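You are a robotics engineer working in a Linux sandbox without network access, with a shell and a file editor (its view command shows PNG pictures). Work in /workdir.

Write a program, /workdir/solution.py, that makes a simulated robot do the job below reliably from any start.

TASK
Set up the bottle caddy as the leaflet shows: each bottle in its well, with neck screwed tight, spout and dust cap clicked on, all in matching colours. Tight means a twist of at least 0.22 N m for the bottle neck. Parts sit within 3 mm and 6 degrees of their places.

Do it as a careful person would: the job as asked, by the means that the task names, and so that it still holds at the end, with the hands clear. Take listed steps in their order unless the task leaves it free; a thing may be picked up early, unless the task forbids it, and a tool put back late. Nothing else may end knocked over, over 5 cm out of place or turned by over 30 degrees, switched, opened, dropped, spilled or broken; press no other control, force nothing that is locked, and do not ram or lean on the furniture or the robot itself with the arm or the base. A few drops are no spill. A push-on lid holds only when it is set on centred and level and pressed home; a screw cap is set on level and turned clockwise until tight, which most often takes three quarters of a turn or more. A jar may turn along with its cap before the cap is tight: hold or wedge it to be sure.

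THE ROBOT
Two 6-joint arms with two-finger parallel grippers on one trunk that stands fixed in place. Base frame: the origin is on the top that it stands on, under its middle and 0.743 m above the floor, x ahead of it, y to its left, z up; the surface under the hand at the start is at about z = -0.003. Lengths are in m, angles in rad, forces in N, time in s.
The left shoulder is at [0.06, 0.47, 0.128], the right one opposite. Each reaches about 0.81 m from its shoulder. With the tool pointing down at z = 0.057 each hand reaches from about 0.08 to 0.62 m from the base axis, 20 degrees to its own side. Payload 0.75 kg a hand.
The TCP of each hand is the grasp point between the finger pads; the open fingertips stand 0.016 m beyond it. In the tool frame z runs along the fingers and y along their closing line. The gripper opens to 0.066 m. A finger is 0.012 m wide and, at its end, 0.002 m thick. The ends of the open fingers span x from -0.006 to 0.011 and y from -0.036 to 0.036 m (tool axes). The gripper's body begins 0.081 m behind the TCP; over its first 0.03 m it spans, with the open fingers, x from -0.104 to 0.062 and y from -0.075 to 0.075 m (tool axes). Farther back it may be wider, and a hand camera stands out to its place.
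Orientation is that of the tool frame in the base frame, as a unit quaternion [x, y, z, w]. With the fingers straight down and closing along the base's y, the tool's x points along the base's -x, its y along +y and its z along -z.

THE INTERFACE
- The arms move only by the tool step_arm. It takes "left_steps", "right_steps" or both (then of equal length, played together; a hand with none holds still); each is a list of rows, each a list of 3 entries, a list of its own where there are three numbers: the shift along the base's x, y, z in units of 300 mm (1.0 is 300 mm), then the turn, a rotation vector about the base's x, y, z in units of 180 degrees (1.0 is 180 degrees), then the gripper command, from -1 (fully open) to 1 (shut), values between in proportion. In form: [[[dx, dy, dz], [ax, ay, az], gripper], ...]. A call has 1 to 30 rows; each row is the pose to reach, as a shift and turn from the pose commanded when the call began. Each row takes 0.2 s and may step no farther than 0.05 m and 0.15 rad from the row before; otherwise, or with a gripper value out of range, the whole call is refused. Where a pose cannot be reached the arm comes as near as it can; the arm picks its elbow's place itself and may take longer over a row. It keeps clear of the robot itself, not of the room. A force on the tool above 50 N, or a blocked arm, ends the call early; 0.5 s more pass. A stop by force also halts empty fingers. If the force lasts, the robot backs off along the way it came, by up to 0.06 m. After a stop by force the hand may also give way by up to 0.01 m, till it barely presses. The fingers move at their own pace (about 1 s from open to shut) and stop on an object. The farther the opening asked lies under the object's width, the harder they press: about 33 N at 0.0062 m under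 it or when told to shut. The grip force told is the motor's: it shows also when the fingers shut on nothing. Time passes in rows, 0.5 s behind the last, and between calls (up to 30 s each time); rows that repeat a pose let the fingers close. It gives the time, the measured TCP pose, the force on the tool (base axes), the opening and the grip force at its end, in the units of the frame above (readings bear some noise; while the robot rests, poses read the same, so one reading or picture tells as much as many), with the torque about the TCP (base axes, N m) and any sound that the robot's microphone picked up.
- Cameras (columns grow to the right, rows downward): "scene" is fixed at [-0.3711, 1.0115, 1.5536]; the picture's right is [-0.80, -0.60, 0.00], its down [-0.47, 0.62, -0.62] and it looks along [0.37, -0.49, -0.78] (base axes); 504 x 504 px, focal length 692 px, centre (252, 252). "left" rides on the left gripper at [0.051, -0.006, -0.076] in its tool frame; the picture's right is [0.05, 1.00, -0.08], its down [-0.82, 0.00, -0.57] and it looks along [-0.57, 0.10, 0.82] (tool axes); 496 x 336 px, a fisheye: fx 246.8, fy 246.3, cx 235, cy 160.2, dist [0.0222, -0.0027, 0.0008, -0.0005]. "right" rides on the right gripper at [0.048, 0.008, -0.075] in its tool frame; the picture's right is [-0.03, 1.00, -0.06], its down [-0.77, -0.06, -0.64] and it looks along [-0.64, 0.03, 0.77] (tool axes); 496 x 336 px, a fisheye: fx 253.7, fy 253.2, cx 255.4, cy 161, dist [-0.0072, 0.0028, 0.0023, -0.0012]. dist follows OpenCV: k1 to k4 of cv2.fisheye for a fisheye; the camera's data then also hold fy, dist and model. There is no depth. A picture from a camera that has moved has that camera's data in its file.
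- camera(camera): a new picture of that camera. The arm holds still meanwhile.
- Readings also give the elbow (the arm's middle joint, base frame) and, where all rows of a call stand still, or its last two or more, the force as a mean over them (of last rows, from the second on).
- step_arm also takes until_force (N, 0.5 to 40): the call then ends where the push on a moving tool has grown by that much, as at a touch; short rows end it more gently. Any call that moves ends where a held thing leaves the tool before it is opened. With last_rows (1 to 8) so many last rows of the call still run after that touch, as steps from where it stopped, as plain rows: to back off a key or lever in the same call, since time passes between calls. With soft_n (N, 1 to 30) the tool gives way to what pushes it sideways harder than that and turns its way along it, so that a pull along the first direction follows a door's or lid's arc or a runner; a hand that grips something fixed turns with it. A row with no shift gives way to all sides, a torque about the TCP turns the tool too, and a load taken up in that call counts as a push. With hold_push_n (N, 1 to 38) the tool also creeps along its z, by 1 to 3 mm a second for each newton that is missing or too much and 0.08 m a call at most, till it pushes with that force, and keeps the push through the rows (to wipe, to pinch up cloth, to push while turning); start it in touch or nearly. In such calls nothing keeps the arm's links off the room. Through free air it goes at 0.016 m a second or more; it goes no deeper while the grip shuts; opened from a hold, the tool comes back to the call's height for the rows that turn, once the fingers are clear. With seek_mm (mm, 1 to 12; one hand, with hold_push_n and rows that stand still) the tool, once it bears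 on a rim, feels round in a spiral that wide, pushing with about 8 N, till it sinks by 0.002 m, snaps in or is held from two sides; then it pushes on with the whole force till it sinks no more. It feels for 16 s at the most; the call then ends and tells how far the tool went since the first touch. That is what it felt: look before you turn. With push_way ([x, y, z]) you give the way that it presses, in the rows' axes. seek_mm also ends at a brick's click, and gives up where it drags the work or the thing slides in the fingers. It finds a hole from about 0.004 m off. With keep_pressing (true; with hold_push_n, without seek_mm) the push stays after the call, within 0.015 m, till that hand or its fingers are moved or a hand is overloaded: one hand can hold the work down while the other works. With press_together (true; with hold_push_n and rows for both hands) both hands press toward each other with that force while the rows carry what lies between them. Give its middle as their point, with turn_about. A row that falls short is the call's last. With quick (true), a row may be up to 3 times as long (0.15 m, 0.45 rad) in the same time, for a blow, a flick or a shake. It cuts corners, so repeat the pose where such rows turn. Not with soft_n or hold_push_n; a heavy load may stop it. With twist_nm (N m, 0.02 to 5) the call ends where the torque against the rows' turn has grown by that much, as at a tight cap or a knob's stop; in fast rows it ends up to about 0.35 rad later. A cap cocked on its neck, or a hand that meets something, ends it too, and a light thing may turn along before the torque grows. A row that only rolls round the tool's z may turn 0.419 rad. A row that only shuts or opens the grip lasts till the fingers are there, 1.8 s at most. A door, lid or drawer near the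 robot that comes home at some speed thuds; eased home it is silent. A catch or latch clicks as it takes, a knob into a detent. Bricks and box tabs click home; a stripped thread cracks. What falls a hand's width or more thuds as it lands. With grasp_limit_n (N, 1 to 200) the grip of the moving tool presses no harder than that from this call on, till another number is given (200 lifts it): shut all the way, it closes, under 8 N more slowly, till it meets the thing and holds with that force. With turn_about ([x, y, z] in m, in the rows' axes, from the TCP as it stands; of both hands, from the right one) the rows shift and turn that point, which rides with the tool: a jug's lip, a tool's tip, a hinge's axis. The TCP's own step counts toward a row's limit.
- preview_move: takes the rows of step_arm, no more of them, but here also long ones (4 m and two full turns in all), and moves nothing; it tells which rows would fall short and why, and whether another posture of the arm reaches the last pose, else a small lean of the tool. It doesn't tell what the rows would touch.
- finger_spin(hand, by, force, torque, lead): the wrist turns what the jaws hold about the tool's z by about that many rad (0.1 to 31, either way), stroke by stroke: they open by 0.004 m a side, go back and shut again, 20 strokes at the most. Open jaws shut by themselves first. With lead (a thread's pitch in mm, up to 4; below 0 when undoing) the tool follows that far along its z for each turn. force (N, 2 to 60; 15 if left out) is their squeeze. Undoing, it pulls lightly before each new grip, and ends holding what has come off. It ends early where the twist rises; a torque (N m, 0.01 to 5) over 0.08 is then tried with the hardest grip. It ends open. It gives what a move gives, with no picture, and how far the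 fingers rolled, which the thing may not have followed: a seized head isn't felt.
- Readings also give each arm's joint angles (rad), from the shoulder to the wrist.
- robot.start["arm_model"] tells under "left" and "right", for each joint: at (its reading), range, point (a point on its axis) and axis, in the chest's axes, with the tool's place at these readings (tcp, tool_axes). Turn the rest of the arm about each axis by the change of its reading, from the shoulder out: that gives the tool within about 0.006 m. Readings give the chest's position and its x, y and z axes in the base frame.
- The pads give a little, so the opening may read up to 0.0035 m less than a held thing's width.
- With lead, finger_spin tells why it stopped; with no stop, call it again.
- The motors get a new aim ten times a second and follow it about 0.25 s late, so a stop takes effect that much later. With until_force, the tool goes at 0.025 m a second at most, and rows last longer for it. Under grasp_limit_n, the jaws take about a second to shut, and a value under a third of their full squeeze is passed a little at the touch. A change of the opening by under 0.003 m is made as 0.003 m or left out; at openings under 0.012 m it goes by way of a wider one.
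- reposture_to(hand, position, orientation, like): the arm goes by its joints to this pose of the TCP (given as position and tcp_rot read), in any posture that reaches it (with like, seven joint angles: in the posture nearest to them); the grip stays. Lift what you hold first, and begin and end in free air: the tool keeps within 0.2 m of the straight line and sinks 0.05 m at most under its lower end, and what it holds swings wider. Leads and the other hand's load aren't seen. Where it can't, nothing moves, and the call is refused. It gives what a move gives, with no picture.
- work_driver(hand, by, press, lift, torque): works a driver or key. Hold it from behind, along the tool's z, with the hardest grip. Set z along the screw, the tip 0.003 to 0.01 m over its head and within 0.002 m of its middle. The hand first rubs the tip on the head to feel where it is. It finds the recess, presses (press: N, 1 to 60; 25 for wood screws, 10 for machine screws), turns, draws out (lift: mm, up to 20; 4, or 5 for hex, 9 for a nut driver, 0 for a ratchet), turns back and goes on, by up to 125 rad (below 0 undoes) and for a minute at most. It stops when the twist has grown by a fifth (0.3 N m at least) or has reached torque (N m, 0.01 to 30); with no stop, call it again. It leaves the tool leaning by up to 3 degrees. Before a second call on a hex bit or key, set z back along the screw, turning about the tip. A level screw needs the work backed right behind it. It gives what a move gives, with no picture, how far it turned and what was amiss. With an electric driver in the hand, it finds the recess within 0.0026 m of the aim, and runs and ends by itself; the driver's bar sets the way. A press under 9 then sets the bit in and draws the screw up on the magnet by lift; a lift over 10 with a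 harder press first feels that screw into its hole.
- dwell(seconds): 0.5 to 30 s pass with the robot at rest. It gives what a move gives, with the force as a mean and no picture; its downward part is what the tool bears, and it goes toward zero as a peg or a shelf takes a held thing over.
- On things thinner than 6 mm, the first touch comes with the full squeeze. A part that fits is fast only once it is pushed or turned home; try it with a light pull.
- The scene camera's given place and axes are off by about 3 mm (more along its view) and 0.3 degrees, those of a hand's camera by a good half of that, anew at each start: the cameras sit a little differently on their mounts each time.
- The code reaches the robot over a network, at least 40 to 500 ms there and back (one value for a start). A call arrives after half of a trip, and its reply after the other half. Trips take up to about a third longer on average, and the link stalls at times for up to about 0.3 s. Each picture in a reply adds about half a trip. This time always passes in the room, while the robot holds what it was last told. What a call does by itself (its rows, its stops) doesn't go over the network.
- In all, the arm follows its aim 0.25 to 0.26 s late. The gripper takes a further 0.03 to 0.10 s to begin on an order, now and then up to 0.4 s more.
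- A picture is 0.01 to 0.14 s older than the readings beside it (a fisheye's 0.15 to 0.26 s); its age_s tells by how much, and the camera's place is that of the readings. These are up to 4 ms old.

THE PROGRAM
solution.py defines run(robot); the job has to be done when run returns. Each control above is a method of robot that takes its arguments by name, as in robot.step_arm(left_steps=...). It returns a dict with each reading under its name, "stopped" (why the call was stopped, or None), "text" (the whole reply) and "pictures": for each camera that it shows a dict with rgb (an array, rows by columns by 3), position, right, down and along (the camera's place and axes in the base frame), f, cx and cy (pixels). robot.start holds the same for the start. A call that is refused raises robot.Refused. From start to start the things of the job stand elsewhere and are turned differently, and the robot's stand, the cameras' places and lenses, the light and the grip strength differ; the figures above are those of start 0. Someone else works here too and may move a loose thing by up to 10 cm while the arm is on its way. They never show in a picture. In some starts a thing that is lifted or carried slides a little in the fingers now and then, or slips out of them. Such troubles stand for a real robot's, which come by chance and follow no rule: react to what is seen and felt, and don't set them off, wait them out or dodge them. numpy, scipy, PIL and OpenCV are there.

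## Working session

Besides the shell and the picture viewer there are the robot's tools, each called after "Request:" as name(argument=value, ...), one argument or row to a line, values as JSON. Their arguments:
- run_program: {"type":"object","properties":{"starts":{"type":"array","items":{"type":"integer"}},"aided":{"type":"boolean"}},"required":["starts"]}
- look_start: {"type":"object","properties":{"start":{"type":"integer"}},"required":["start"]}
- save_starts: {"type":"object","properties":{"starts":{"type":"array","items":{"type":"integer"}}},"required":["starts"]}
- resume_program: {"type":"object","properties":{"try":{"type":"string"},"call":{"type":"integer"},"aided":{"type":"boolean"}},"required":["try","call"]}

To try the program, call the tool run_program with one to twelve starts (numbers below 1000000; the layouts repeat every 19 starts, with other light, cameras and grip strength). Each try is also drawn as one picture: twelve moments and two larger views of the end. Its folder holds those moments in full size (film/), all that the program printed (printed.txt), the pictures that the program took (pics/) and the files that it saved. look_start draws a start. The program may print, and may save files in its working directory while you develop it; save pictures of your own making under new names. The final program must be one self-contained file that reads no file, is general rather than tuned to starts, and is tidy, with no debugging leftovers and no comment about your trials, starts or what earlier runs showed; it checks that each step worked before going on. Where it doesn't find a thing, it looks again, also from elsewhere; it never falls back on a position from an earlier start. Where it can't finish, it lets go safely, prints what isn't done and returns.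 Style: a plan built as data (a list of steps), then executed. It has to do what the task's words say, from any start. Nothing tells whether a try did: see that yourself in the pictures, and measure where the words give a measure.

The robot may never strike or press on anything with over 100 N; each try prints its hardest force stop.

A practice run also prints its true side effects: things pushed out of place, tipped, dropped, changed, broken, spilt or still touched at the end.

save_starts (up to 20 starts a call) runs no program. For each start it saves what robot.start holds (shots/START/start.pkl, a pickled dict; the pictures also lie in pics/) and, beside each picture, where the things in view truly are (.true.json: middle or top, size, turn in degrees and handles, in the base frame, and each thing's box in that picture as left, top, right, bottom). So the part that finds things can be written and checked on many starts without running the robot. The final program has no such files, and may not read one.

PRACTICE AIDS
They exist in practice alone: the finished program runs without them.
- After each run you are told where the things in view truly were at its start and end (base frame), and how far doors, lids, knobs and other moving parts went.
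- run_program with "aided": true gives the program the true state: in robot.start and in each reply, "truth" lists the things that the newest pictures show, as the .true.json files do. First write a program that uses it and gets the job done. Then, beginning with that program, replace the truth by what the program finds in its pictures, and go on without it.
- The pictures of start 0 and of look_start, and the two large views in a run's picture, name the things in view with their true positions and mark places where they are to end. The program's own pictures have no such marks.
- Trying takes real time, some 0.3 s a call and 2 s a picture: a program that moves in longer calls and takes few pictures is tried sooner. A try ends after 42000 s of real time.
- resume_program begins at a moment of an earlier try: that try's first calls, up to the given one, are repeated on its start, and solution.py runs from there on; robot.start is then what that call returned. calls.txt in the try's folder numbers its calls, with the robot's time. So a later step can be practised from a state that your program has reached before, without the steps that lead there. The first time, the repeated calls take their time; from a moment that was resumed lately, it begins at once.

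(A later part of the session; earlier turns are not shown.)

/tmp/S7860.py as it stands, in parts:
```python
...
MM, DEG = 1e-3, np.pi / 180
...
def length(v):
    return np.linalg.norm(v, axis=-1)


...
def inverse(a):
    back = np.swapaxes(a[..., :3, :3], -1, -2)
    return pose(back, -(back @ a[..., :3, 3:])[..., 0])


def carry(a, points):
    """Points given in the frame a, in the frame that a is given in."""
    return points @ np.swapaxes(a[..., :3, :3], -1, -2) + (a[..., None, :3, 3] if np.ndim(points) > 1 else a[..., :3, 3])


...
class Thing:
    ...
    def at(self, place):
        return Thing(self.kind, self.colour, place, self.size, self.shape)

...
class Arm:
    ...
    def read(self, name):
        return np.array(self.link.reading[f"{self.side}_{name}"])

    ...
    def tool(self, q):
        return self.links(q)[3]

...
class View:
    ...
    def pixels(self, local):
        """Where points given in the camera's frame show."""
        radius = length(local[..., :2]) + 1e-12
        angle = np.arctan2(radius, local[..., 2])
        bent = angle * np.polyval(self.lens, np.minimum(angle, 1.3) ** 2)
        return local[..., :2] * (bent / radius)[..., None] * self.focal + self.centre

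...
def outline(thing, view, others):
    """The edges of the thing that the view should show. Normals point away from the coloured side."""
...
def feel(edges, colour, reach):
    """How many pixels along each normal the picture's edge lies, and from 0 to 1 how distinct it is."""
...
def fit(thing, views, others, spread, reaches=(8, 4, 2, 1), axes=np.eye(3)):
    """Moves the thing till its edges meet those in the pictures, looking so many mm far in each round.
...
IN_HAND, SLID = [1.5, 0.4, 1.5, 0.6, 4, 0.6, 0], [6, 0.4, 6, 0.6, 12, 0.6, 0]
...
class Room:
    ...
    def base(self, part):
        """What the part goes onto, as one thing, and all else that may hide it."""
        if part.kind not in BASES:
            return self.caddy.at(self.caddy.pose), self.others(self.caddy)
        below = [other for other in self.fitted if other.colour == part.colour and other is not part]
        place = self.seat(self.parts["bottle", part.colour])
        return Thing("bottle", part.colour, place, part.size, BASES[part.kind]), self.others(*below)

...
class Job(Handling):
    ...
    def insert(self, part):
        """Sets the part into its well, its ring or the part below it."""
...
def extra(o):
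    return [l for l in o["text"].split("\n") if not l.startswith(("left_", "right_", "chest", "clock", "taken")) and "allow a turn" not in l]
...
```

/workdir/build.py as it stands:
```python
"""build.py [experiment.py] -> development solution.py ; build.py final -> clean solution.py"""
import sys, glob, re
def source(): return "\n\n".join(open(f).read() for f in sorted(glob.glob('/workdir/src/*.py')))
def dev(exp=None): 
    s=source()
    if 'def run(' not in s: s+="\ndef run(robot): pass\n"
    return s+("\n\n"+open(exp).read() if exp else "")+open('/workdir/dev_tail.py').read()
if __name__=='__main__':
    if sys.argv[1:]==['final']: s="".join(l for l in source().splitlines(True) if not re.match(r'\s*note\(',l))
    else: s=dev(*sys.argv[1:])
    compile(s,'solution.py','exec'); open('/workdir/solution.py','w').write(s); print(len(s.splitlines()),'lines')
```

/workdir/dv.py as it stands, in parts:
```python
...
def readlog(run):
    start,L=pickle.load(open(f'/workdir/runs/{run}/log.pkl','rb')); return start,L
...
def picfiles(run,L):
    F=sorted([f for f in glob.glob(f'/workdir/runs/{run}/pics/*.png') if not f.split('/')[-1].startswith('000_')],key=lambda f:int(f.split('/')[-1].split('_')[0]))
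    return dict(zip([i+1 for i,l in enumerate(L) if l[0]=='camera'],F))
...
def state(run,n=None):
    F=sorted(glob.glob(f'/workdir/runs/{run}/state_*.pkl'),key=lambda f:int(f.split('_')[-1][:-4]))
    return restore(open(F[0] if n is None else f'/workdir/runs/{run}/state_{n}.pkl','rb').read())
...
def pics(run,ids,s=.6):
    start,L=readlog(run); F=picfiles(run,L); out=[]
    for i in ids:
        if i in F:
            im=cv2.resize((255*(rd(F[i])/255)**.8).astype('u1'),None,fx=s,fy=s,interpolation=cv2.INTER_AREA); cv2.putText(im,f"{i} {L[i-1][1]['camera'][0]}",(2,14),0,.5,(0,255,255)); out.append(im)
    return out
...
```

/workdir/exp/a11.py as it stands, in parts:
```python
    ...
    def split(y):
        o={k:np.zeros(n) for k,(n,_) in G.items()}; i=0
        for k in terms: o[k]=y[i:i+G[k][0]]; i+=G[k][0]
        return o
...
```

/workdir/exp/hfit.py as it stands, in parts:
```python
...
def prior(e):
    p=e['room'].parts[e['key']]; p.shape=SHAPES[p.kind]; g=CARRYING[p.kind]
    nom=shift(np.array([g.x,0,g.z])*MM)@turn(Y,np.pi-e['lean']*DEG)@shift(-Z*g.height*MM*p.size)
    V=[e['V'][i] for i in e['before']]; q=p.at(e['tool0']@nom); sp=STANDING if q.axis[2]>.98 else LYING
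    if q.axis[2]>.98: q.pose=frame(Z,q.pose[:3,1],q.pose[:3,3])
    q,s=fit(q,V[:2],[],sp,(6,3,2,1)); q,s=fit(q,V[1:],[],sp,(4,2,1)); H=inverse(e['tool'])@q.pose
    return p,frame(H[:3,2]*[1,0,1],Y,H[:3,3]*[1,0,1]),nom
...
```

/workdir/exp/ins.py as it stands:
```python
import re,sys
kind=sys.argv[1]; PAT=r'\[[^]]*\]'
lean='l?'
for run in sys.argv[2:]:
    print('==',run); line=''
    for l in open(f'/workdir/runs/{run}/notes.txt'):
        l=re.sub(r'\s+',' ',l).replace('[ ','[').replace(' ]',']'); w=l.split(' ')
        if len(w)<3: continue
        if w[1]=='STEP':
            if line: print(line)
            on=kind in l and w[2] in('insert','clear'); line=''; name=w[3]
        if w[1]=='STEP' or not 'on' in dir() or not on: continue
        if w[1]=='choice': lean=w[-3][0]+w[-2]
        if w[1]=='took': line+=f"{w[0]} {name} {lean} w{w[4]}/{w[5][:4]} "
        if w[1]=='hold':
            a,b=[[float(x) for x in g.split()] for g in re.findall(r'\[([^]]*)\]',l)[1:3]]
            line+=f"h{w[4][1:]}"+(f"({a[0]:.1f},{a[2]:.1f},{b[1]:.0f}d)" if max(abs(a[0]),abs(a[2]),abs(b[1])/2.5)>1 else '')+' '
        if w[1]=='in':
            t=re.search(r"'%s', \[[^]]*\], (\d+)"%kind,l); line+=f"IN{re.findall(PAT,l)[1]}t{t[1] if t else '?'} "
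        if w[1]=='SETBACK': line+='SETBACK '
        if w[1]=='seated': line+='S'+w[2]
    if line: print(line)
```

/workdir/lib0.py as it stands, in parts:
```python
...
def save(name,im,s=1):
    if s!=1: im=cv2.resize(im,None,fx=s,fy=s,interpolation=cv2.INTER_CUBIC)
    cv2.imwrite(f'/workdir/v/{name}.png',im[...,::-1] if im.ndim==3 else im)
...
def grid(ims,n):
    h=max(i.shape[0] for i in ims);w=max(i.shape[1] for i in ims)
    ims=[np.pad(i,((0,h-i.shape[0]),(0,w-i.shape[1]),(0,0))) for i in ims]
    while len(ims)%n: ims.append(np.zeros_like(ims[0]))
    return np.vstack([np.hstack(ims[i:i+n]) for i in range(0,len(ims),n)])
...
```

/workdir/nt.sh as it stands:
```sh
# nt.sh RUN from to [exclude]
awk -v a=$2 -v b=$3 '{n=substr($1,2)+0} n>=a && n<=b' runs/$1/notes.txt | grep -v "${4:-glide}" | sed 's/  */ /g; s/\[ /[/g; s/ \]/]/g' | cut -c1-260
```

View /workdir/v/a.png

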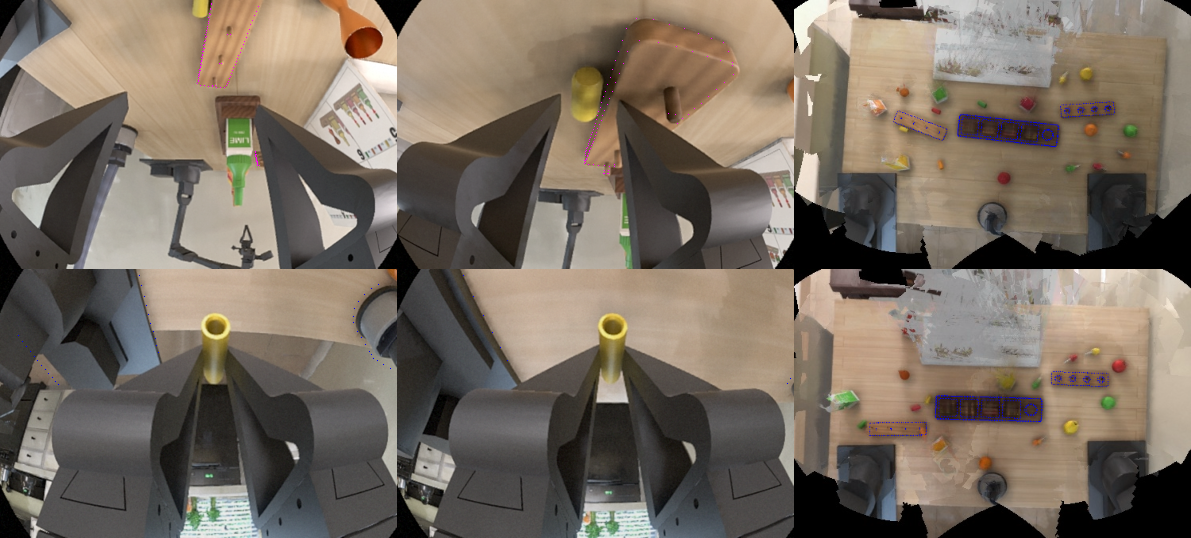

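```bash
cd /workdir && cat > /tmp/a.py <<'E'
from dv import *
import re
st,L=readlog('029_start21')
for i in range(113,119): o=L[i-1][2]; print(i,o['left_position'],o['left_force'],o['left_gripper_width'],np.round(o['left_joint angles'],2))
st,L=readlog('029_start27')
for i in range(1337,1349):
    o=L[i-1][2]
    if 'left_force' in o: print(i,o['left_position'],o['left_force'])
F=[];G=[]
for run in sorted(glob.glob('runs/02[89]_*')):
    run=run[5:]; st,L=readlog(run); N=open(f'runs/{run}/notes.txt').read().split('\n')
    for l,nx in zip(N,N[1:]):
        m=re.match(r'\[(\d+)\]\s+glide \d+ \[(.*?)\]',l)
        if not m: continue
        i=int(m[1]); n,k,o,t=L[i-1]; s='left' if 'left_steps' in k else 'right'; f=np.array(o[s+'_force']); e=np.array(m[2].split(),float)
        if re.search('stroke|inch',nx): continue
        (G if 'lower' in nx else F).append((length(f),f[2],length(e),int(run.split('t')[-1]),i))
F=np.array(F); print(len(F),np.percentile(F[:,:3],[50,90,99,99.7],axis=0)); A=F[F[:,3]!=27]; print(A[np.argsort(-A[:,0])[:22]].round(1).tolist())
G=np.array(G); print(len(G),np.percentile(G[:,:3],[50,70,90,99],axis=0)); A=G[G[:,3]!=27];print(A[np.argsort(-A[:,0])[:12]].round(1).tolist())
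E
./py /tmp/a.py
```

```text
113 [0.0446, 0.2718, 0.0223] [0.1, -1.2, 3.6] 0.0101 [ 1.25 -0.19  0.    2.62  0.53  0.86 -2.14]
114 [0.045, 0.2712, 0.0185] [0.2, -2.1, 3.5] 0.0101 [ 1.25 -0.17  0.    2.62  0.54  0.85 -2.16]
115 [0.0451, 0.2709, 0.0169] [2.3, 4.1, 19.7] 0.0101 [ 1.25 -0.16  0.    2.62  0.55  0.84 -2.17]
116 [0.0453, 0.2709, 0.014] [2.9, 7.7, 27.7] 0.0101 [ 1.24 -0.15  0.    2.63  0.56  0.83 -2.18]
117 [0.0448, 0.2777, 0.0144] [-0.6, 1.6, 1.3] 0.022 [ 1.24 -0.16  0.    2.64  0.54  0.84 -2.17]
118 [0.0446, 0.2772, 0.0143] [0.1, -0.6, -1.3] 0.0192 [ 1.24 -0.16  0.    2.64  0.54  0.84 -2.18]
1337 [0.3457, 0.3485, 0.0358] [2.0, 0.8, 3.6]
1339 [0.344, 0.3403, 0.0241] [-3.9, 6.6, 21.2]
1340 [0.3441, 0.3401, 0.0239] [-3.3, 9.9, 25.2]
1341 [0.3442, 0.34, 0.0239] [-8.8, 9.5, 27.0]
1342 [0.3442, 0.3399, 0.0238] [-3.3, 12.2, 29.3]
1344 [0.344, 0.3397, 0.024] [-4.6, 12.0, 29.5]
1345 [0.3439, 0.3395, 0.0239] [-1.6, 12.7, 32.3]
1346 [0.344, 0.3394, 0.0238] [-1.8, 14.7, 34.6]
1347 [0.3441, 0.3393, 0.0238] [-2.5, 16.3, 36.7]
1348 [0.3443, 0.3387, 0.0243] [1.9, -0.7, 0.5]
6258 [[ 6.3793  1.4     1.8138]
 [13.8947  3.8     4.1432]
 [19.45    6.      8.2086]
 [21.9808 14.1809 11.171 ]]
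[[47.1, 46.1, 11.7, 30.0, 1612.0], [31.9, 30.8, 11.8, 30.0, 1607.0], [31.2, 30.8, 14.3, 30.0, 1731.0], [23.2, 1.5, 3.0, 20.0, 331.0], [22.4, 4.6, 12.0, 0.0, 453.0], [22.1, 1.3, 2.6, 20.0, 336.0], [22.0, -1.2, 0.8, 30.0, 707.0], [22.0, 3.9, 8.4, 0.0, 448.0], [21.9, -0.4, 3.6, 21.0, 232.0], [21.6, 3.3, 3.6, 24.0, 610.0], [21.5, 2.0, 0.5, 0.0, 323.0], [21.4, 17.5, 9.1, 30.0, 989.0], [21.4, 2.9, 1.8, 6.0, 175.0], [21.4, 2.2, 6.8, 29.0, 302.0], [21.2, 1.8, 5.1, 6.0, 192.0], [21.1, 3.5, 2.1, 22.0, 1047.0], [21.1, 2.7, 2.3, 22.0, 1051.0], [21.0, 4.2, 4.9, 9.0, 400.0], [20.9, 1.9, 3.3, 30.0, 263.0], [20.8, 3.5, 2.9, 20.0, 578.0], [20.8, 2.9, 4.1, 26.0, 114.0], [20.8, 5.9, 2.8, 21.0, 1131.0]]
2425 [[ 4.2556  3.      2.2091]
 [ 7.71    3.8     3.7269]
 [14.796   7.66    6.5264]
 [20.0095 14.5    10.6524]]
[[37.9, 36.7, 7.9, 20.0, 1088.0], [28.9, 27.7, 3.5, 21.0, 116.0], [26.9, 26.5, 4.6, 21.0, 1227.0], [23.2, 22.9, 4.6, 30.0, 685.0], [22.7, 1.2, 3.2, 20.0, 368.0], [22.4, 1.3, 0.9, 30.0, 267.0], [22.1, 2.1, 1.3, 30.0, 265.0], [22.0, 21.9, 4.1, 30.0, 986.0], [21.9, 1.6, 1.4, 30.0, 266.0], [21.9, 1.4, 3.8, 20.0, 367.0], [21.9, 1.8, 0.6, 30.0, 273.0], [21.8, 0.5, 4.3, 20.0, 374.0]]
```

```bash
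cd /workdir && grep "SETBACK\|robot:" runs/029_start30/notes.txt | cut -c1-150 | grep -v "heard: snap'\]\|torque grew" | head -8; cat > exp/where.py <<'E'
"track a true thing: name part, index among same-named unknown"
from dv import *
st,L=readlog(sys.argv[1]); last=None
for i,(n,k,o,t) in enumerate(L):
    for x in ([] if isinstance(o,str) else o.get('truth',[])):
        if sys.argv[2] in x['name']:
            c=np.array(x['centre'])
            if last is None or length(c-last)>.015: print(i+1,n,c,x['tilt'],'prev seen',last is not None and j); last=c
            j=i+1
E
./py exp/where.py 029_start30 "orange bottle" | tail -5
```

```text
[794] SETBACK insert orange spout the orange spout has swung in the fingers
[1063]    robot: step_arm ['heard: thud']
[1070] SETBACK insert green cap the red cap has been moved
[1199] SETBACK insert orange cap the orange bottle is not where it should be
[1438]    robot: step_arm ['heard: thud']
[1441] SETBACK insert orange cap the orange bottle is not where it should be
[1522] SETBACK insert orange cap the orange cap is not where it should be
[1613]    robot: step_arm ['stopped in row 1 (left hand): the force on the tool passed its limit at 61 N (the readings are from after the stop); the c
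1716 step_arm [0.273 0.287 0.021] 90 prev seen 1715
1726 step_arm [0.282 0.289 0.035] 106 prev seen 1725
1728 step_arm [0.266 0.288 0.022] 91 prev seen 1727
1731 step_arm [0.279 0.28  0.036] 106 prev seen 1730
1736 step_arm [0.263 0.283 0.021] 90 prev seen 1735
```

```bash
cd /workdir && ./py exp/where.py 029_start30 "orange bottle" | head -12; sh nt.sh 029_start30 1056 1072
```

```text
1 reposture_to [0.308 0.409 0.05 ] 0 prev seen False
138 step_arm [0.308 0.409 0.099] 0 prev seen 137
140 step_arm [0.352 0.139 0.226] 2 prev seen 139
141 step_arm [0.317 0.056 0.21 ] 3 prev seen 140
143 step_arm [0.32  0.051 0.125] 0 prev seen 142
145 step_arm [0.319 0.052 0.11 ] 0 prev seen 144
155 step_arm [0.32  0.053 0.094] 1 prev seen 154
163 step_arm [0.32  0.052 0.078] 1 prev seen 162
1061 step_arm [0.319 0.054 0.111] 1 prev seen 1060
1063 step_arm [0.279 0.315 0.021] 90 prev seen 1062
1632 step_arm [0.277 0.289 0.021] 90 prev seen 1631
1712 step_arm [0.285 0.288 0.034] 104 prev seen 1711
[1056] push [1. -0.2 1.5] [5.2 -6.9 15.9]
[1057] push [1. -0.3 1.3] [0.4 -0.3 13.7]
[1058] robot: step_arm ['heard: snap']
[1058] push [0.6 0.5 0.2] [4.8 -6.8 19.]
[1062] clicked ([('bottle', [319, 54, 111], 1), ('neck', [318, 54, 174], 1), ('spout', [317, 55, 211], 1)], array([315.5, 53.9, 169.2]))
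[1062] STEP insert green cap checkpoint 1062
[1062] choice green cap [11.9, 18.7, 8.5, 25.8] left -90
[1063] robot: step_arm ['heard: thud']
[1070] red cap [0.2663 0.3859 0.0063] 3 0.8415
[1070] relocate red cap [0.0, 0.0, 0.84] [0.2848 0.3282 0.0059] [0.2663 0.3859 0.0063] [0.9773 0.2097 -0.0316] ['#234', '#235', '#236']
[1070] SETBACK insert green cap the red cap has been moved
[1070] STEP insert green cap checkpoint 1070
[1070] choice green cap [11.9, 18.7, 8.5, 25.8] left -90
```

```bash
cd /workdir && sh nt.sh 029_start30 1020 1058 "glide\|open end" | tail -24; cat > /tmp/a.py <<'E'
from dv import *
st,L=readlog('029_start30')
for i in range(1046,1064):
    o=L[i-1][2]; k=L[i-1][1]; s='left' if 'left_steps' in k else 'right'
    if 'left_force' in o and i in(1046,1047,1048,1049,1050,1057,1058,1059,1060,1061,1063): print(i,s,o[s+'_position'],o[s+'_force'],o[s+'_gripper_width'],o[s+'_grasp_force'])
F=picfiles('029_start30',L); ids=[i for i in F if 1035<i<1065]
save('a',grid(pics('029_start30',ids[-4:-1],.8),3))
E
./py /tmp/a.py
```

```text
[1029] lower -2.28 [0.5 -1.5 3.1] [0.2 -0.9 8.2]
[1030] hold orange spout 0.61 [0.1 -0. -0.] [0.1 0.1 0.1] #228
[1031] in -1.6 [0.7 -1.4 1.6] 0.4837 ([('bottle', [321, 52, 67], 0), ('neck', [321, 51, 130], 0), ('spout', [322, 51, 169], 1)], array([316.4, 53. , 170.6]))
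[1033] released 0.5159 0.6647
[1035] refit orange bottle 1 0.86 [-2. 0.6 -0.4] [0. -0. 0.2] #229
[1036] seated 0.65 [0.1 -0.8 -0.6] 0.7213 #230 ([('bottle', [321, 52, 67], 0), ('neck', [321, 52, 130], 0), ('spout', [321, 52, 169], 0)], array([316.4, 53. , 170.6]))
[1036] caddy 0.6 [-0. 0.4 0.] -9.836
[1036] STEP click orange spout checkpoint 1036
[1036] choice orange spout [0.2, 3.7] left 0
[1041] refit orange spout 1 0.49 [-0.6 1.4 0.9] [0. -0. 0.1] #231
[1042] settle 0 [0.3 0.1 1.5]
[1043] refit orange spout 2 0.58 [-0.2 -0.7 1.3] [0. -0. 0.4] #232
[1047] settle 2 [0.6 0.2 0.4]
[1048] refit orange spout 2 0.6 [-0.2 -0.2 -0.4] [0. -0. -0.1] #233
[1049] lower 0.4128 [0.1 -0.8 3.3] [7.4 -10.7 3.8]
[1050] lower -2.894 [-0. -0.6 -0.9] [6.9 -12.4 3.8]
[1052] push [1.2 0.2 2.] [1.1 -3.4 2.6]
[1053] push [1. -0. 1.8] [2.6 -2.6 5.3]
[1054] push [1.1 0.1 1.7] [0.4 0.9 3.2]
[1055] push [1.1 -0.2 1.6] [4.3 -7. 12.3]
[1056] push [1. -0.2 1.5] [5.2 -6.9 15.9]
[1057] push [1. -0.3 1.3] [0.4 -0.3 13.7]
[1058] robot: step_arm ['heard: snap']
[1058] push [0.6 0.5 0.2] [4.8 -6.8 19.]
1046 left [0.3188, 0.0495, 0.1871] [6.7, -10.8, 1.9] 0.022 0.0
1047 left [0.3194, 0.0497, 0.1878] [2.0, -3.2, -1.4] 0.022 0.2
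1049 left [0.3199, 0.0489, 0.1869] [7.4, -10.7, 3.8] 0.022 0.1
1050 left [0.3198, 0.0491, 0.1826] [6.9, -12.4, 3.8] 0.022 0.0
1057 left [0.3207, 0.0495, 0.1822] [0.4, -0.3, 13.7] 0.0085 14.6
1058 left [0.3202, 0.0499, 0.1812] [4.8, -6.8, 19.0] 0.0085 15.0
1059 left [0.3209, 0.0502, 0.1826] [-4.1, 6.1, -0.4] 0.0085 14.3
1060 left [0.3217, 0.05, 0.1828] [1.0, -3.5, -0.7] 0.0224 0.0
1061 left [0.3225, 0.0505, 0.2251] [-7.0, 10.5, -6.8] 0.0224 0.1
1063 left [0.1526, 0.2337, 0.1564] [1.4, -4.4, 2.1] 0.0657 0.0
```

View /workdir/v/a.png

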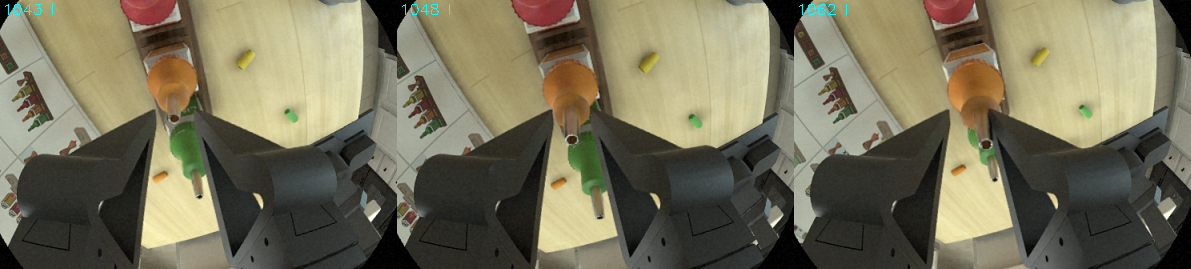

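```bash
cd /workdir && grep -h -c released runs/02[89]*/notes.txt | paste -sd' '; grep released runs/02[89]*/notes.txt | awk '$4>3.5 || $4<-3.5 || $3<0.3' | sed 's/runs.//; s/.notes.txt//; s/  */ /g' | paste -sd';'; python3 exp/ins.py bottle 029_start20 029_start21 029_start22 029_start24 029_start26 029_start27 029_start29 029_start30 | sed 's/ h\.[0-9]* / /g;s/ h\.[0-9]* / /g;s/ h\.[0-9]* / /g' | cut -c1-420
```

```text
25 23 24 24 25 25 20 24 23 25 26 28
028_start0:[692] released 0.2148 6.483;028_start0:[844] released 0.3545 4.116;028_start6:[1575] released 0.3119 -6.864;028_start9:[710] released 0.1261 4.72;029_start20:[549] released 0.07146 1.716;029_start20:[733] released 0.4961 -4.788;029_start20:[971] released 0.2894 -1.178;029_start21:[470] released 0.1204 1.368;029_start24:[698] released 0.06279 -1.172;029_start27:[97] released 0.8786 5.935;029_start27:[320] released 0.1436 0.8124;029_start27:[1247] released 0.7896 -6.72;029_start29:[415] released 0.1588 3.392;029_start29:[1212] released 0.2165 -0.7223;029_start29:[1293] released 0.07506 3.174;029_start29:[1633] released 0.2977 1.284;029_start29:[1901] released 0.5761 3.969;029_start30:[803] released 0.2772 -0.9988;029_start30:[988] released 0.7292 -5.447;029_start30:[1439] released 0.06433 -0.2264
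== 029_start20
[81] green l0 w43.6/44.4 IN[1.3 -1.4 19.4]t0 IN[-0.2 -0.9 17.5]t0 IN[-0.3 -0.8 17.2]t0 IN[0.6 -0.4 9.3]t0 IN[0.8 -0.9 -1.4]t0 S0.83
[173] orange l68 w43.6/44.4 h.32(-0.5,-1.2,-0d) [200] orange l0 w43.6/44.4 IN[1. -0.8 10.]t0 IN[0.6 -0.6 2.2]t0 S0.83
[259] red l0 w43.6/44.4 IN[0.1 -0. 6.8]t0 IN[0.3 -0.5 0.8]t0 S0.73
[322] yellow l15 w43.6/44.4 IN[-0.6 -2.5 27.1]t0 IN[-0.4 -1.5 12.]t0 IN[-0.3 -1.8 0.9]t0 S0.53
== 029_start21
[136] green l0 w48.3/49.0 IN[-2.1 -0.7 10.]t0 IN[-1.7 -1. -2.6]t0 S0.83
[184] orange l0 w48.3/49.0 IN[-1.4 0.2 10.]t1 IN[-0.5 -0.8 -1.2]t0 S0.83
[237] red l23 w48.3/49.0 IN[1.5 -0.1 11.]t1 h.58(5.0,3.1,10d) IN[16.9 -0.4 1.7]t1 h.67(-0.2,1.1,-0d) IN[1.5 0.2 21.]t11 IN[2.1 -2.4 20.9]t11 IN[-0.1 0.5 20.9]t11 IN[2.6 -2.9 20.5]t11 IN[1.5 -1.3 21.3]t12 IN[1.7 1. 20.7]t12 IN[2.5 -1.3 19.6]t11 h.63(1.2,-0.1,1d) IN[7.5 -1.2 18.2]t14 IN[2.5 -2.7 19.8]t15 IN[9.8 1.3 17.5]t15 SETBACK 
[491] yellow r0 w48.3/49.0 IN[0.8 0.1 11.1]t0 IN[1.1 -0. -0.5]t0 S0.82
[534] red l0 w48.3/49.0 IN[-1.1 -2.1 10.6]t1 IN[-1.1 -2.1 1.6]t1 S0.83
== 029_start22
[80] green r-22 w48.8/49.4 IN[0.4 -1.1 11.6]t2 IN[0.8 -0.1 0.4]t2 S0.74
[136] orange l0 w48.8/49.4 IN[0.3 0.4 9.]t0 IN[0.4 -0.2 2.6]t0 S0.83
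SETBACK 
[258] yellow l-22 w48.8/49.4 h.65(-1.3,0.9,2d) IN[0.4 2.1 9.4]t1 IN[1. 2.6 -0.3]t1 S0.78
SETBACK 
SETBACK 
SETBACK 
SETBACK 
SETBACK 
SETBACK 
SETBACK 
== 029_start24
[116] green l7 w44.6/45.4 IN[1.1 -0.1 20.]t0 IN[1.5 -2. 22.1]t1 IN[1.5 -0. 8.6]t0 IN[1.7 -0.2 0.2]t0 S0.82
[201] orange l0 w44.6/45.4 IN[0.6 0.1 8.2]t0 IN[0.4 0.6 0.9]t0 S0.83
[251] red r0 w44.6/45.4 IN[0.6 0.9 21.2]t1 IN[-0.4 1.9 22.9]t1 IN[2.1 1.2 23.5]t1 IN[0.3 1.4 10.5]t1 IN[0.5 1. 2.3]t1 S0.85
[367] yellow l15 w44.6/45.4 IN[0.3 -3.2 23.4]t1 IN[-2. -5.1 19.1]t1 IN[0.7 -1.3 31.5]t0 IN[1.6 -0.3 22.7]t0 IN[-1.5 -2.1 8.3]t0 IN[-1.3 -2.1 1.8]t0 S0.51
== 029_start26
[81] green l0 w50.6/51.6 IN[0.6 0.1 11.]t0 IN[0.6 -0.2 1.3]t0 S0.84
[124] orange l-7 w50.6/51.6 h.68(-2.0,-3.7,0d) h.76(1.2,1.1,-0d) h.68(0.1,1.4,1d) IN[0.4 -1.3 9.8]t0 IN[0.4 -2.2 0.8]t0 S0.76
[167] red l0 w50.6/51.6 IN[1.6 -1.2 23.7]t1 IN[-0.4 -0.9 23.8]t0 IN[0.3 -1. 10.4]t0 IN[0.3 -0.7 0.4]t0 S0.84
[254] yellow r0 w50.6/51.6 IN[-0.7 -0.1 11.1]t0 IN[-0.2 0.2 0.2]t0 S0.83
== 029_start27
[116] green l0 w45.3/46.1 IN[0.1 -0.4 9.2]t0 IN[0.7 -0.9 1.1]t0 S0.79
[163] orange l0 w45.3/46.1 IN[-0.3 0.6 11.]t0 IN[1. -0.5 1.6]t0 S0.85
[218] red r0 w45.3/46.1 IN[1.4 1.4 22.]t0 IN[-0.7 0.8 21.6]t0 IN[0.5 -1.3 10.1]t0 IN[1. -0.1 0.9]t0 S0.86
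[307] yellow l30 w45.3/46.1 h.64(5.7,4.1,13d) SETBACK 
[350] yellow r0 w45.3/46.1 IN[-0.1 -0.2 8.8]t0 IN[-0.2 -0. 0.2]t0 S0.85
== 029_start29
[93] green l7 w50.2/50.9 h.79(-0.7,-1.7,-1d) IN[0.4 -0.5 21.8]t1 IN[-1.2 -0.5 21.9]t1 IN[0.2 -1.5 12.6]t1 IN[-0. -2. 0.2]t1 S0.64
[196] orange r23 w50.2/50.9 h.39(1.1,0.8,1d) h.66(5.7,2.1,10d) IN[0.4 -4.2 23.7]t11 IN[-2.6 -1. 22.5]t12 IN[-0.5 -6.8 23.1]t13 IN[-0.3 -1. 22.7]t13 h.22(-0.7,-1.2,-0d) IN[-3.5 -11.1 25.3]t11 h.53(-9.1,-2.1,-10d) h.72(3.7,0.5,6d) IN[2.7 -0.8 23.1]t7 IN[-0.6 1.5 22.8]t8 IN[-1.4 1.1 22.5]t8 IN[2.7 -2.4 22.1]t10 IN[1.6 1.9 22.]t11 SETBACK 
[434] red l0 w49.9/50.9 IN[-0.9 0.4 8.4]t1 IN[-0.3 -0.4 0.2]t1 S0.82
[485] yellow l15 w50.2/50.9 h.47(1.4,0.1,2d) IN[-0.6 -1.4 12.]t1 IN[0.3 -3. 1.6]t0 S0.51
[535] orange l0 w49.9/50.9 IN[-0.1 -0.8 10.4]t1 IN[0.1 -1. -0.4]t1 S0.83
== 029_start30
[81] green l0 w45.6/46.3 h.72(0.3,-1.1,-0d) IN[-0.4 0.7 9.7]t1 IN[0.2 -0. -0.1]t0 S0.81
[137] orange l0 w45.6/46.3 IN[-0.2 -0.2 10.8]t1 IN[-0.1 -0.4 0.8]t1 S0.85
[188] red l0 w45.6/46.3 h.72(0.0,-1.1,-0d) IN[0.1 -0.3 11.2]t1 IN[0.1 -0.4 1.1]t0 S0.86
[246] yellow l15 w45.8/46.3 h.82(1.0,-1.5,0d) IN[-0.6 -0.1 9.6]t0 IN[0. -0.8 1.9]t1 S0.61
```

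```bash
cd /workdir && sh nt.sh 029_start21 256 284 "xxx" | cut -c1-150; cat > /tmp/a.py <<'E'
from dv import *
st,L=readlog('029_start21')
for i in (255,262,263,264,265,266,275): 
    o=L[i-1][2]
    if 'left_position' in o: print(i,o['left_position'],np.round(o['left_joint angles'],3),extra(o))
E
./py /tmp/a.py
```

```text
[258] settle 2 [0.1 0.3 3.6]
[259] glide 2 [0.4 0.3 -1.4] [2.4 1.6 1.1 -4.1 -1.7 -1.8]
[259] lower 13.98 [0.4 0.3 12.6] [2.7 -4.2 1.7]
[260] glide 2 [1.1 -0.1 1.8] [1.9 -2.3 -1.8 0. -0.5 3.]
[260] lower 9.982 [1.1 -0.1 11.8] [1.4 -2.2 3.2]
[261] glide 2 [1.5 0.3 3.6] [2. -4.9 -3.2 2. 2.9 7.6]
[261] lower 5.982 [1.5 0.3 9.6] [0.7 -1.2 2.9]
[262] glide 2 [1.9 0.4 3.1] [3.3 -5.1 -1.1 1.3 -0.2 9.4]
[262] lower 1.982 [1.9 0.4 5.1] [-0.5 0. 3.1]
[263] glide 2 [1.9 0.5 3.2] [3.4 -4.8 -2.3 0.9 1.8 9.4]
[263] lower -2.018 [1.9 0.5 1.2] [0.6 -0.4 3.5]
[264] glide 2 [1.9 0.3 3.8] [3.5 -5.6 -2.8 0.5 1.7 9.3]
[264] lower -4.018 [1.9 0.3 -0.3] [0.8 -0.2 2.9]
[265] slid? 0.4852 0.5744 0.4907
[265] hold red bottle 0.49 [0.1 0.1 -0.4] [-0. 0.1 -0.1] #55
[266] in 10.98 [1.5 -0.1 11.] 0.2122 ([('bottle', [304, 2, 75], 1)], array([305.7, 6.2, 79.2]))
[267] glide 2 [1.8 0.4 3.3] [3.2 -5.4 -1.4 0.8 0.4 8.4]
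[267] lower 5.965 [1.8 0.4 9.2] [1.2 -0.8 3.3]
[268] glide 2 [1.7 0.3 2.3] [2.1 -1.2 -5.3 2.6 5.6 -0.5]
[268] lower 1.965 [1.7 0.3 4.3] [-0.6 5.6 2.]
[269] glide 2 [1.9 0.3 6.4] [1.6 -5.1 -12.1 3.5 15.6 1.9]
[269] lower -2.035 [1.9 0.3 4.4] [-0.7 1.1 7.9]
[270] slid? 0.4721 0.5841 0.4852
[270] hold red bottle 0.58 [5. 0.1 3.1] [0. 9.8 -0.2] #56
[271] in -3 [16.9 -0.4 1.7] 9.813 ([('bottle', [304, 2, 66], 1)], array([311.5, 6. , 68.8]))
[272] glide 6 [0.5 -0.6 -1.] [0.5 7.7 -9.8 -0.6 7.4 3.4]
[273] hold red bottle 0.67 [-0.2 0. 1.1] [-0.2 -0. -0.] #57
[273] refit walnut caddy 1 0.52 [-0.6 0.1 1.] [-0. 0. 0.1] #58
[274] glide 7 [-1.5 -0.9 1.9] [-3.8 -4.4 1.4 1.4 -2. -1.4]
[277] settle 2 [0.5 -0.2 0.6]
[278] hold red bottle 0.6 [-0.1 -0. 0.2] [-0.1 -0. 0.] #59
[278] refit walnut caddy 1 0.5 [0.2 2.3 -1.9] [0. 0. 0.1] #60
[279] glide 3 [1.5 1.3 -2.2] [3. 3.7 1.1 1.5 1.2 -3.6]
[282] settle 2 [-0.4 -0.3 2.2]
[283] hold red bottle 0.61 [0. 0.1 0.1] [-0.1 0. -0.] #61
[283] refit walnut caddy 1 0.47 [0.4 -1.5 1.] [-0. 0. 0.1] #62
[284] glide 2 [-1.8 -1.3 3.3] [-1.5 -5.7 -1.9 -7.2 0.3 2.1]
255 [0.292, 0.0021, 0.1156] [ 1.22   0.497  0.     1.271 -0.305  1.234 -1.766] ['stops so far: 1, the hardest at 64 N']
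262 [0.2938, 0.0013, 0.1032] [ 1.218  0.506  0.     1.299 -0.318  1.19  -1.763] ['stops so far: 1, the hardest at 64 N']
263 [0.294, 0.0012, 0.0996] [ 1.218  0.51   0.     1.306 -0.319  1.182 -1.759] ['stops so far: 1, the hardest at 64 N']
264 [0.294, 0.0013, 0.098] [ 1.218  0.511  0.     1.309 -0.319  1.176 -1.756] ['stops so far: 1, the hardest at 64 N']
275 [0.291, -0.002, 0.1362] [ 1.166  0.536  0.     1.11  -0.136  1.389 -1.906] ['stops so far: 1, the hardest at 64 N']
```

```bash
cd /workdir && cat > exp/jumps.py <<'E'
"every accepted jump of the hold, with the true tilt and true motion in the hand"
from dv import *
import re
ids=[]
for run in sys.argv[1:]:
    N=open(f'runs/{run}/notes.txt').read().split('\n'); h=state(run); st,L=readlog(run); prev=None; lean='?'
    def true(i,k,side):
        h.link.reading=next(l[2] for l in L[i-1::-1] if 'left_position' in l[2]); T=h.arms[side].pose
        c=[t for t in L[i-1][2].get('truth',[]) if t['name'].endswith(k) and length(t['centre']-T[:3,3])<.07]
        return (carry(inverse(T),np.array(c[0]['centre']))/MM,c[0]['tilt']) if c else None
    for l,nx in zip(N,N[1:]):
        w=l.split()
        if len(w)<2: continue
        if w[1]=='choice': lean=w[-1]
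        if w[1]=='took': prev=int(w[0][1:-1]); touched=False
        if w[1]=='lower': touched=True
        if w[1]=='slid?': sl=[round(float(x),2) for x in w[2:5]]
        if w[1]=='hold':
            i=int(w[0][1:-1]); a,b=[np.array(x.split(),float) for x in re.findall(r'\[(.*?)\]',l)[1:3]]; side=L[i-1][1]['camera']=='right'; A,B=true(prev,w[3],side),true(i,w[3],side); d=(B[0]-A[0])[::2] if A and B else np.zeros(2)
            if length(a)>4.5 or length(b)>8 or length(d)>7: print(run[-2:],i,w[2],w[3],'l'+lean,'T'*touched,sl if N[N.index(l)-1].count('slid') else w[4],a[::2],b[1],'true',d.round(0),A and A[1],B and B[1],w[-1])
            prev=i; touched=False
E
./py exp/jumps.py 029_start20 029_start21 029_start22 029_start24 029_start26 029_start27 029_start29 029_start30
```

```text
20 180 orange bottle l68  0.64 [-0.1  0.6] -0.0 true [ 1. 10.] 97 0 #33
20 289 red bottle l0 T 0.67 [ 0.  -0.5] -0.2 true [-72.  -1.] 0 0 #63
20 377 yellow bottle l15 T 0.61 [0. 0.] 0.0 true [-70. -19.] 0 0 #87
20 540 orange neck l-7  [0.5, 0.62, 0.58] [8.3 4.6] -42.2 true [0. 1.] 0 1 #126
20 847 green spout l89  0.75 [ 0.1 -0.1] 0.3 true [-11.   0.] 90 91 #196
20 1937 orange cap l52  0.82 [ 0.7 -0.9] 0.9 true [9. 2.] 91 2 #300
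20 2013 red cap l-90  0.76 [-0. -0.] 0.6 true [9. 0.] 91 92 #317
20 2045 red cap l52  [0.68, 0.68, 0.87] [-0.2  0.4] 0.1 true [9. 4.] 91 2 #323
20 2072 red cap l52 T 0.72 [-0.2 -0.6] -1.9 true [-13. -18.] 1 0 #330
21 143 green bottle l0  0.81 [ 0.2 -0.8] 0.0 true [8. 2.] 0 0 #18
21 244 red bottle l23  [0.48, 0.56, 0.52] [0.3 0.6] 0.3 true [-9. -1.] 1 1 #49
21 270 red bottle l23 T [0.47, 0.58, 0.49] [5.  3.1] 9.8 true [ 0. -0.] 1 1 #56
21 541 red bottle l0  0.75 [ 0.3 -0.2] 0.1 true [-9.  2.] 1 1 #144
21 591 green neck l-38  0.68 [ 0.  -0.2] 0.7 true [ 8. -3.] 0 2 #158
21 1235 green cap l68  0.81 [ 0.2 -0.1] 0.3 true [-7.  6.] 91 0 #302
22 142 orange bottle l0  0.74 [-0.2  1. ] 0.2 true [8. 1.] 0 0 #18
22 1358 orange spout l52  [0.36, 0.47, 0.53] [-2.7 -5.4] 34.5 true [-0.  0.] 0 0 #144
22 1363 orange spout l19  [0.33, 0.52, 0.47] [4.2 5.8] -40.4 true [-5. -4.] 0 53 #146
22 1467 green spout l60  [0.49, 0.49, 0.61] [ 0.4 -0.1] -1.3 true [4. 6.] 90 2 #172
22 1542 orange spout l38  0.68 [ 0.2 -0.3] -0.4 true [ 2. -8.] 90 1 #188
22 1615 green cap l68  0.85 [ 0.1 -0.2] 0.1 true [-8.  1.] 92 2 #204
22 1832 orange cap l52  0.66 [ 0. -0.] 0.6 true [5. 6.] 91 2 #252
24 94 yellow cap l-90  0.68 [ 0.3 -0.5] 0.4 true [-9. -1.] 91 91 #4
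24 257 red bottle l0  0.79 [ 0. -0.] 0.1 true [-10.  -2.] 0 1 #52
24 478 yellow bottle l15 T 0.7 [-0. -0.] -0.0 true [-71. -18.] 0 0 #125
24 600 orange neck l-22  [0.54, 0.55, 0.52] [ 0.2 -0.3] -0.6 true [13. -5.] 0 0 #152
24 688 red neck l-7  [0.33, 0.49, 0.58] [ 2.8 -7.5] -26.0 true [1. 0.] 0 1 #171
24 806 red neck l-7  [0.45, 0.46, 0.52] [-0.3  0.3] -0.0 true [10. -0.] 0 1 #201
24 820 red neck l-7 T [0.48, 0.49, 0.43] [ 0.1 -0.1] -0.6 true [-73.  15.] 1 0 #207
24 891 green spout l52  [0.45, 0.4, 0.59] [-0.2  0.4] -0.5 true [  3. -10.] 90 1 #221
24 967 orange spout l60  [0.49, 0.49, 0.71] [0.1 0. ] -0.3 true [-6. -5.] 90 2 #237
24 1045 red spout l68  [0.48, 0.47, 0.58] [ 0.1 -0.1] -0.3 true [-14.  -3.] 90 1 #253
24 1194 green cap l52  0.82 [-0.6  0.9] -0.3 true [-9. -2.] 91 1 #285
24 1271 orange cap l68  0.8 [-1.3  0.6] 0.5 true [-6. -6.] 91 0 #303
24 1357 red cap l60  0.68 [-0.6  0.3] -0.9 true [-1. -9.] 91 1 #321
26 131 orange bottle l-7  0.76 [1.2 1.1] -0.5 true [7. 3.] 0 1 #18
26 950 green cap l97  0.83 [ 0. -0.] 0.2 true [8. 1.] 91 91 #222
26 974 green cap l52  0.72 [ 0.4 -0.6] -0.0 true [-1.  9.] 91 0 #228
27 314 yellow bottle l29  [0.52, 0.64, 0.52] [5.7 4.1] 12.8 true [-4. -2.] 0 1 #69
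27 943 red spout l38  0.78 [-0.  0.] 0.1 true [ 8. -1.] 90 1 #210
27 1014 yellow spout l60  [0.43, 0.42, 0.52] [ 0.  -0.1] -0.6 true [7. 1.] 90 1 #226
29 202 orange bottle l23  [0.44, 0.66, 0.52] [5.7 2.1] 10.3 true [-1. -2.] 1 2 #38
29 301 orange bottle l23  [0.24, 0.53, 0.56] [-9.1 -2.1] -9.7 true [-0. -0.] 11 12 #73
29 441 red bottle l0  0.8 [0.1 0.1] 0.0 true [-12.  -1.] 0 1 #117
29 491 yellow bottle l15  [0.57, 0.65, 0.52] [ 0.2 -0.6] 0.1 true [-15.  -4.] 0 0 #134
29 683 orange neck l-22  [0.4, 0.54, 0.58] [9.7 1.5] -34.2 true [ 0. -0.] 0 0 #181
29 1095 orange spout l52  [0.52, 0.54, 0.65] [0. 0.] -0.2 true [-3. -8.] 90 2 #270
29 1273 yellow spout l45  [0.44, 0.46, 0.76] [-0.5  0.5] -0.5 true [-10.  -1.] 90 3 #308
29 1282 yellow spout l45  [0.41, 0.53, 0.62] [-3.  -2.9] 29.5 true [-0.  0.] 1 1 #312
29 1287 yellow spout l16  [0.56, 0.57, 0.55] [0.5 0.8] -0.8 true [9. 2.] 1 46 #314
29 1326 yellow spout l60  [0.53, 0.54, 0.81] [-0.3 -0. ] 2.5 true [-9. -1.] 90 1 #323
29 1411 green cap l60  0.81 [0.  0.3] -0.5 true [ -3. -11.] 91 1 #339
29 1497 orange cap l52  0.79 [ 0.1 -0.1] 0.3 true [-12.   1.] 91 1 #357
29 1620 yellow cap l52 T [0.59, 0.79, 0.71] [ 8.9 -3. ] 33.2 true [0. 0.] None None #387
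29 1676 red cap l45  0.71 [-0.2  0.5] 0.2 true [-6. -5.] 91 1 #399
30 88 green bottle l0  0.79 [ 0. -0.] -0.0 true [ 9. -1.] 0 1 #4
30 393 orange neck l-15  [0.52, 0.65, 0.58] [7.1 2.2] -25.8 true [-0.  0.] 0 0 #82
30 789 orange spout l68  [0.16, 0.29, 0.52] [ 0.1 -0.9] 1.5 true [7. 3.] 90 123 #171
30 794 orange spout l68  [0.19, 0.36, 0.47] [ -2.9 -11.3] 49.7 true [-0. -1.] 123 122 #173
30 832 red spout l45  [0.52, 0.55, 0.61] [ 0.2 -0.2] -1.8 true [-5. -6.] 90 2 #184
30 982 orange spout l-80  0.71 [-0.2  0.5] 1.0 true [ 7. -2.] 90 89 #216
30 1237 red cap l52  0.79 [-0.1  0.4] 0.1 true [-1.  7.] 91 1 #276
30 1436 orange cap l45 T 0.72 [ 0. -0.] -0.2 true [-25. -29.] 0 0 #320
```

```bash
cd /workdir && ./py exp/hdata.py 029_start24 029_start29 029_start22; cat > /tmp/a.py <<'E'
import sys,time; sys.path.insert(0,'exp')
from hfit import *
ims=[]
def show(v,t,oth,n=315):
    e=outline(t,v,oth); off,s=feel(e,t.colour,2.5); c=(e.pixels.min(0)+e.pixels.max(0))/2; r=np.ptp(e.pixels,axis=0).max()*.6; k=n/2/r
    im=cv2.warpAffine((255*(v.rgb/255)**.8).astype('u1'),np.array([[k,0,n/2-k*c[0]],[0,k,n/2-k*c[1]]]),(n,n),flags=cv2.INTER_CUBIC)
    for p,o,x,col in zip(e.pixels,off,s,e.coloured): g=x/(1+(o/1.1)**4); cv2.circle(im,tuple(((p-c)*k+n/2).round().astype(int).tolist()),1+int(col),(0,255,255) if g>.5 else (255,0,255) if x>.5 else (0,0,255),-1)
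    return im
for e in E:
  for i in e['holds']:
    if (e['run'][-2:],i) not in [('24',688),('22',1358),('29',1282),('29',202),('29',683),('24',891),('24',1045),('24',806)]: continue
    p,H,nom=prior(e); R=e['room']; base,others=R.base(p); v=e['V'][i]; f,s=fit(p.at(v.tool@H),[v],[base],IN_HAND,(4,2,1,.6),v.tool[:3,:3]); print(e['run'],i,s); ims.append(show(v,f,[base]))
save('a',grid(ims,4))
E
./py /tmp/a.py
```

```text
Traceback (most recent call last):
  File "/workdir/exp/hdata.py", line 15, in <module>
    if w[1]=='took': ep=dict(run=run,cp=cp,i=i,key=(w[3],w[2]),lean=lean,before=refs[-3:],holds=[],bases=[],after=[]); eps.append(ep); low=False
                                                                    ^^^^
NameError: name 'lean' is not defined. Did you mean: 'len'?
Traceback (most recent call last):
  File "/tmp/a.py", line 13, in <module>
    save('a',grid(ims,4))
             ~~~~^^^^^^^
  File "/workdir/lib0.py", line 14, in grid
    h=max(i.shape[0] for i in ims);w=max(i.shape[1] for i in ims)
ValueError: max() iterable argument is empty
```

View /workdir/v/a.png

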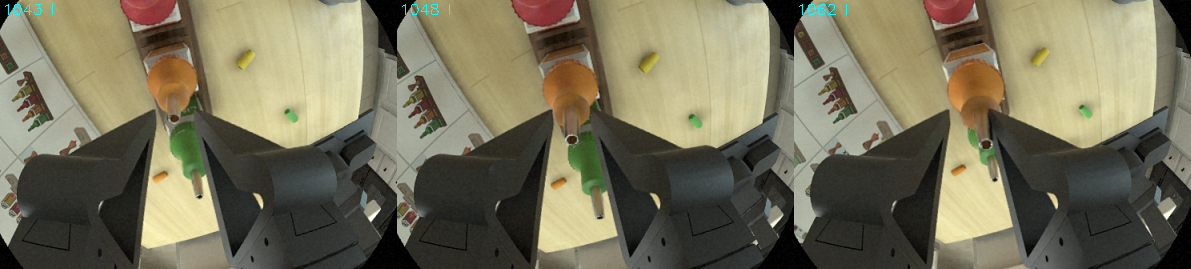

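```bash
cd /workdir && sed -i "s/if w\[1\]=='took': ep=/if w[1]=='took' and cp: ep=/" exp/hdata.py && ./py exp/hdata.py 029_start24 029_start29 029_start22; cp /tmp/a.py exp/hshow.py; ./py exp/hshow.py
```

```text
63
029_start24 688 0.34732537659844853
029_start24 806 0.4409497976880693
029_start24 891 0.47761541490937764
029_start24 1045 0.4820106836324716
029_start29 202 0.5007499080740034
029_start29 683 0.4154063414217635
029_start29 1282 0.438646407525298
029_start22 1358 0.39643253258320477
```

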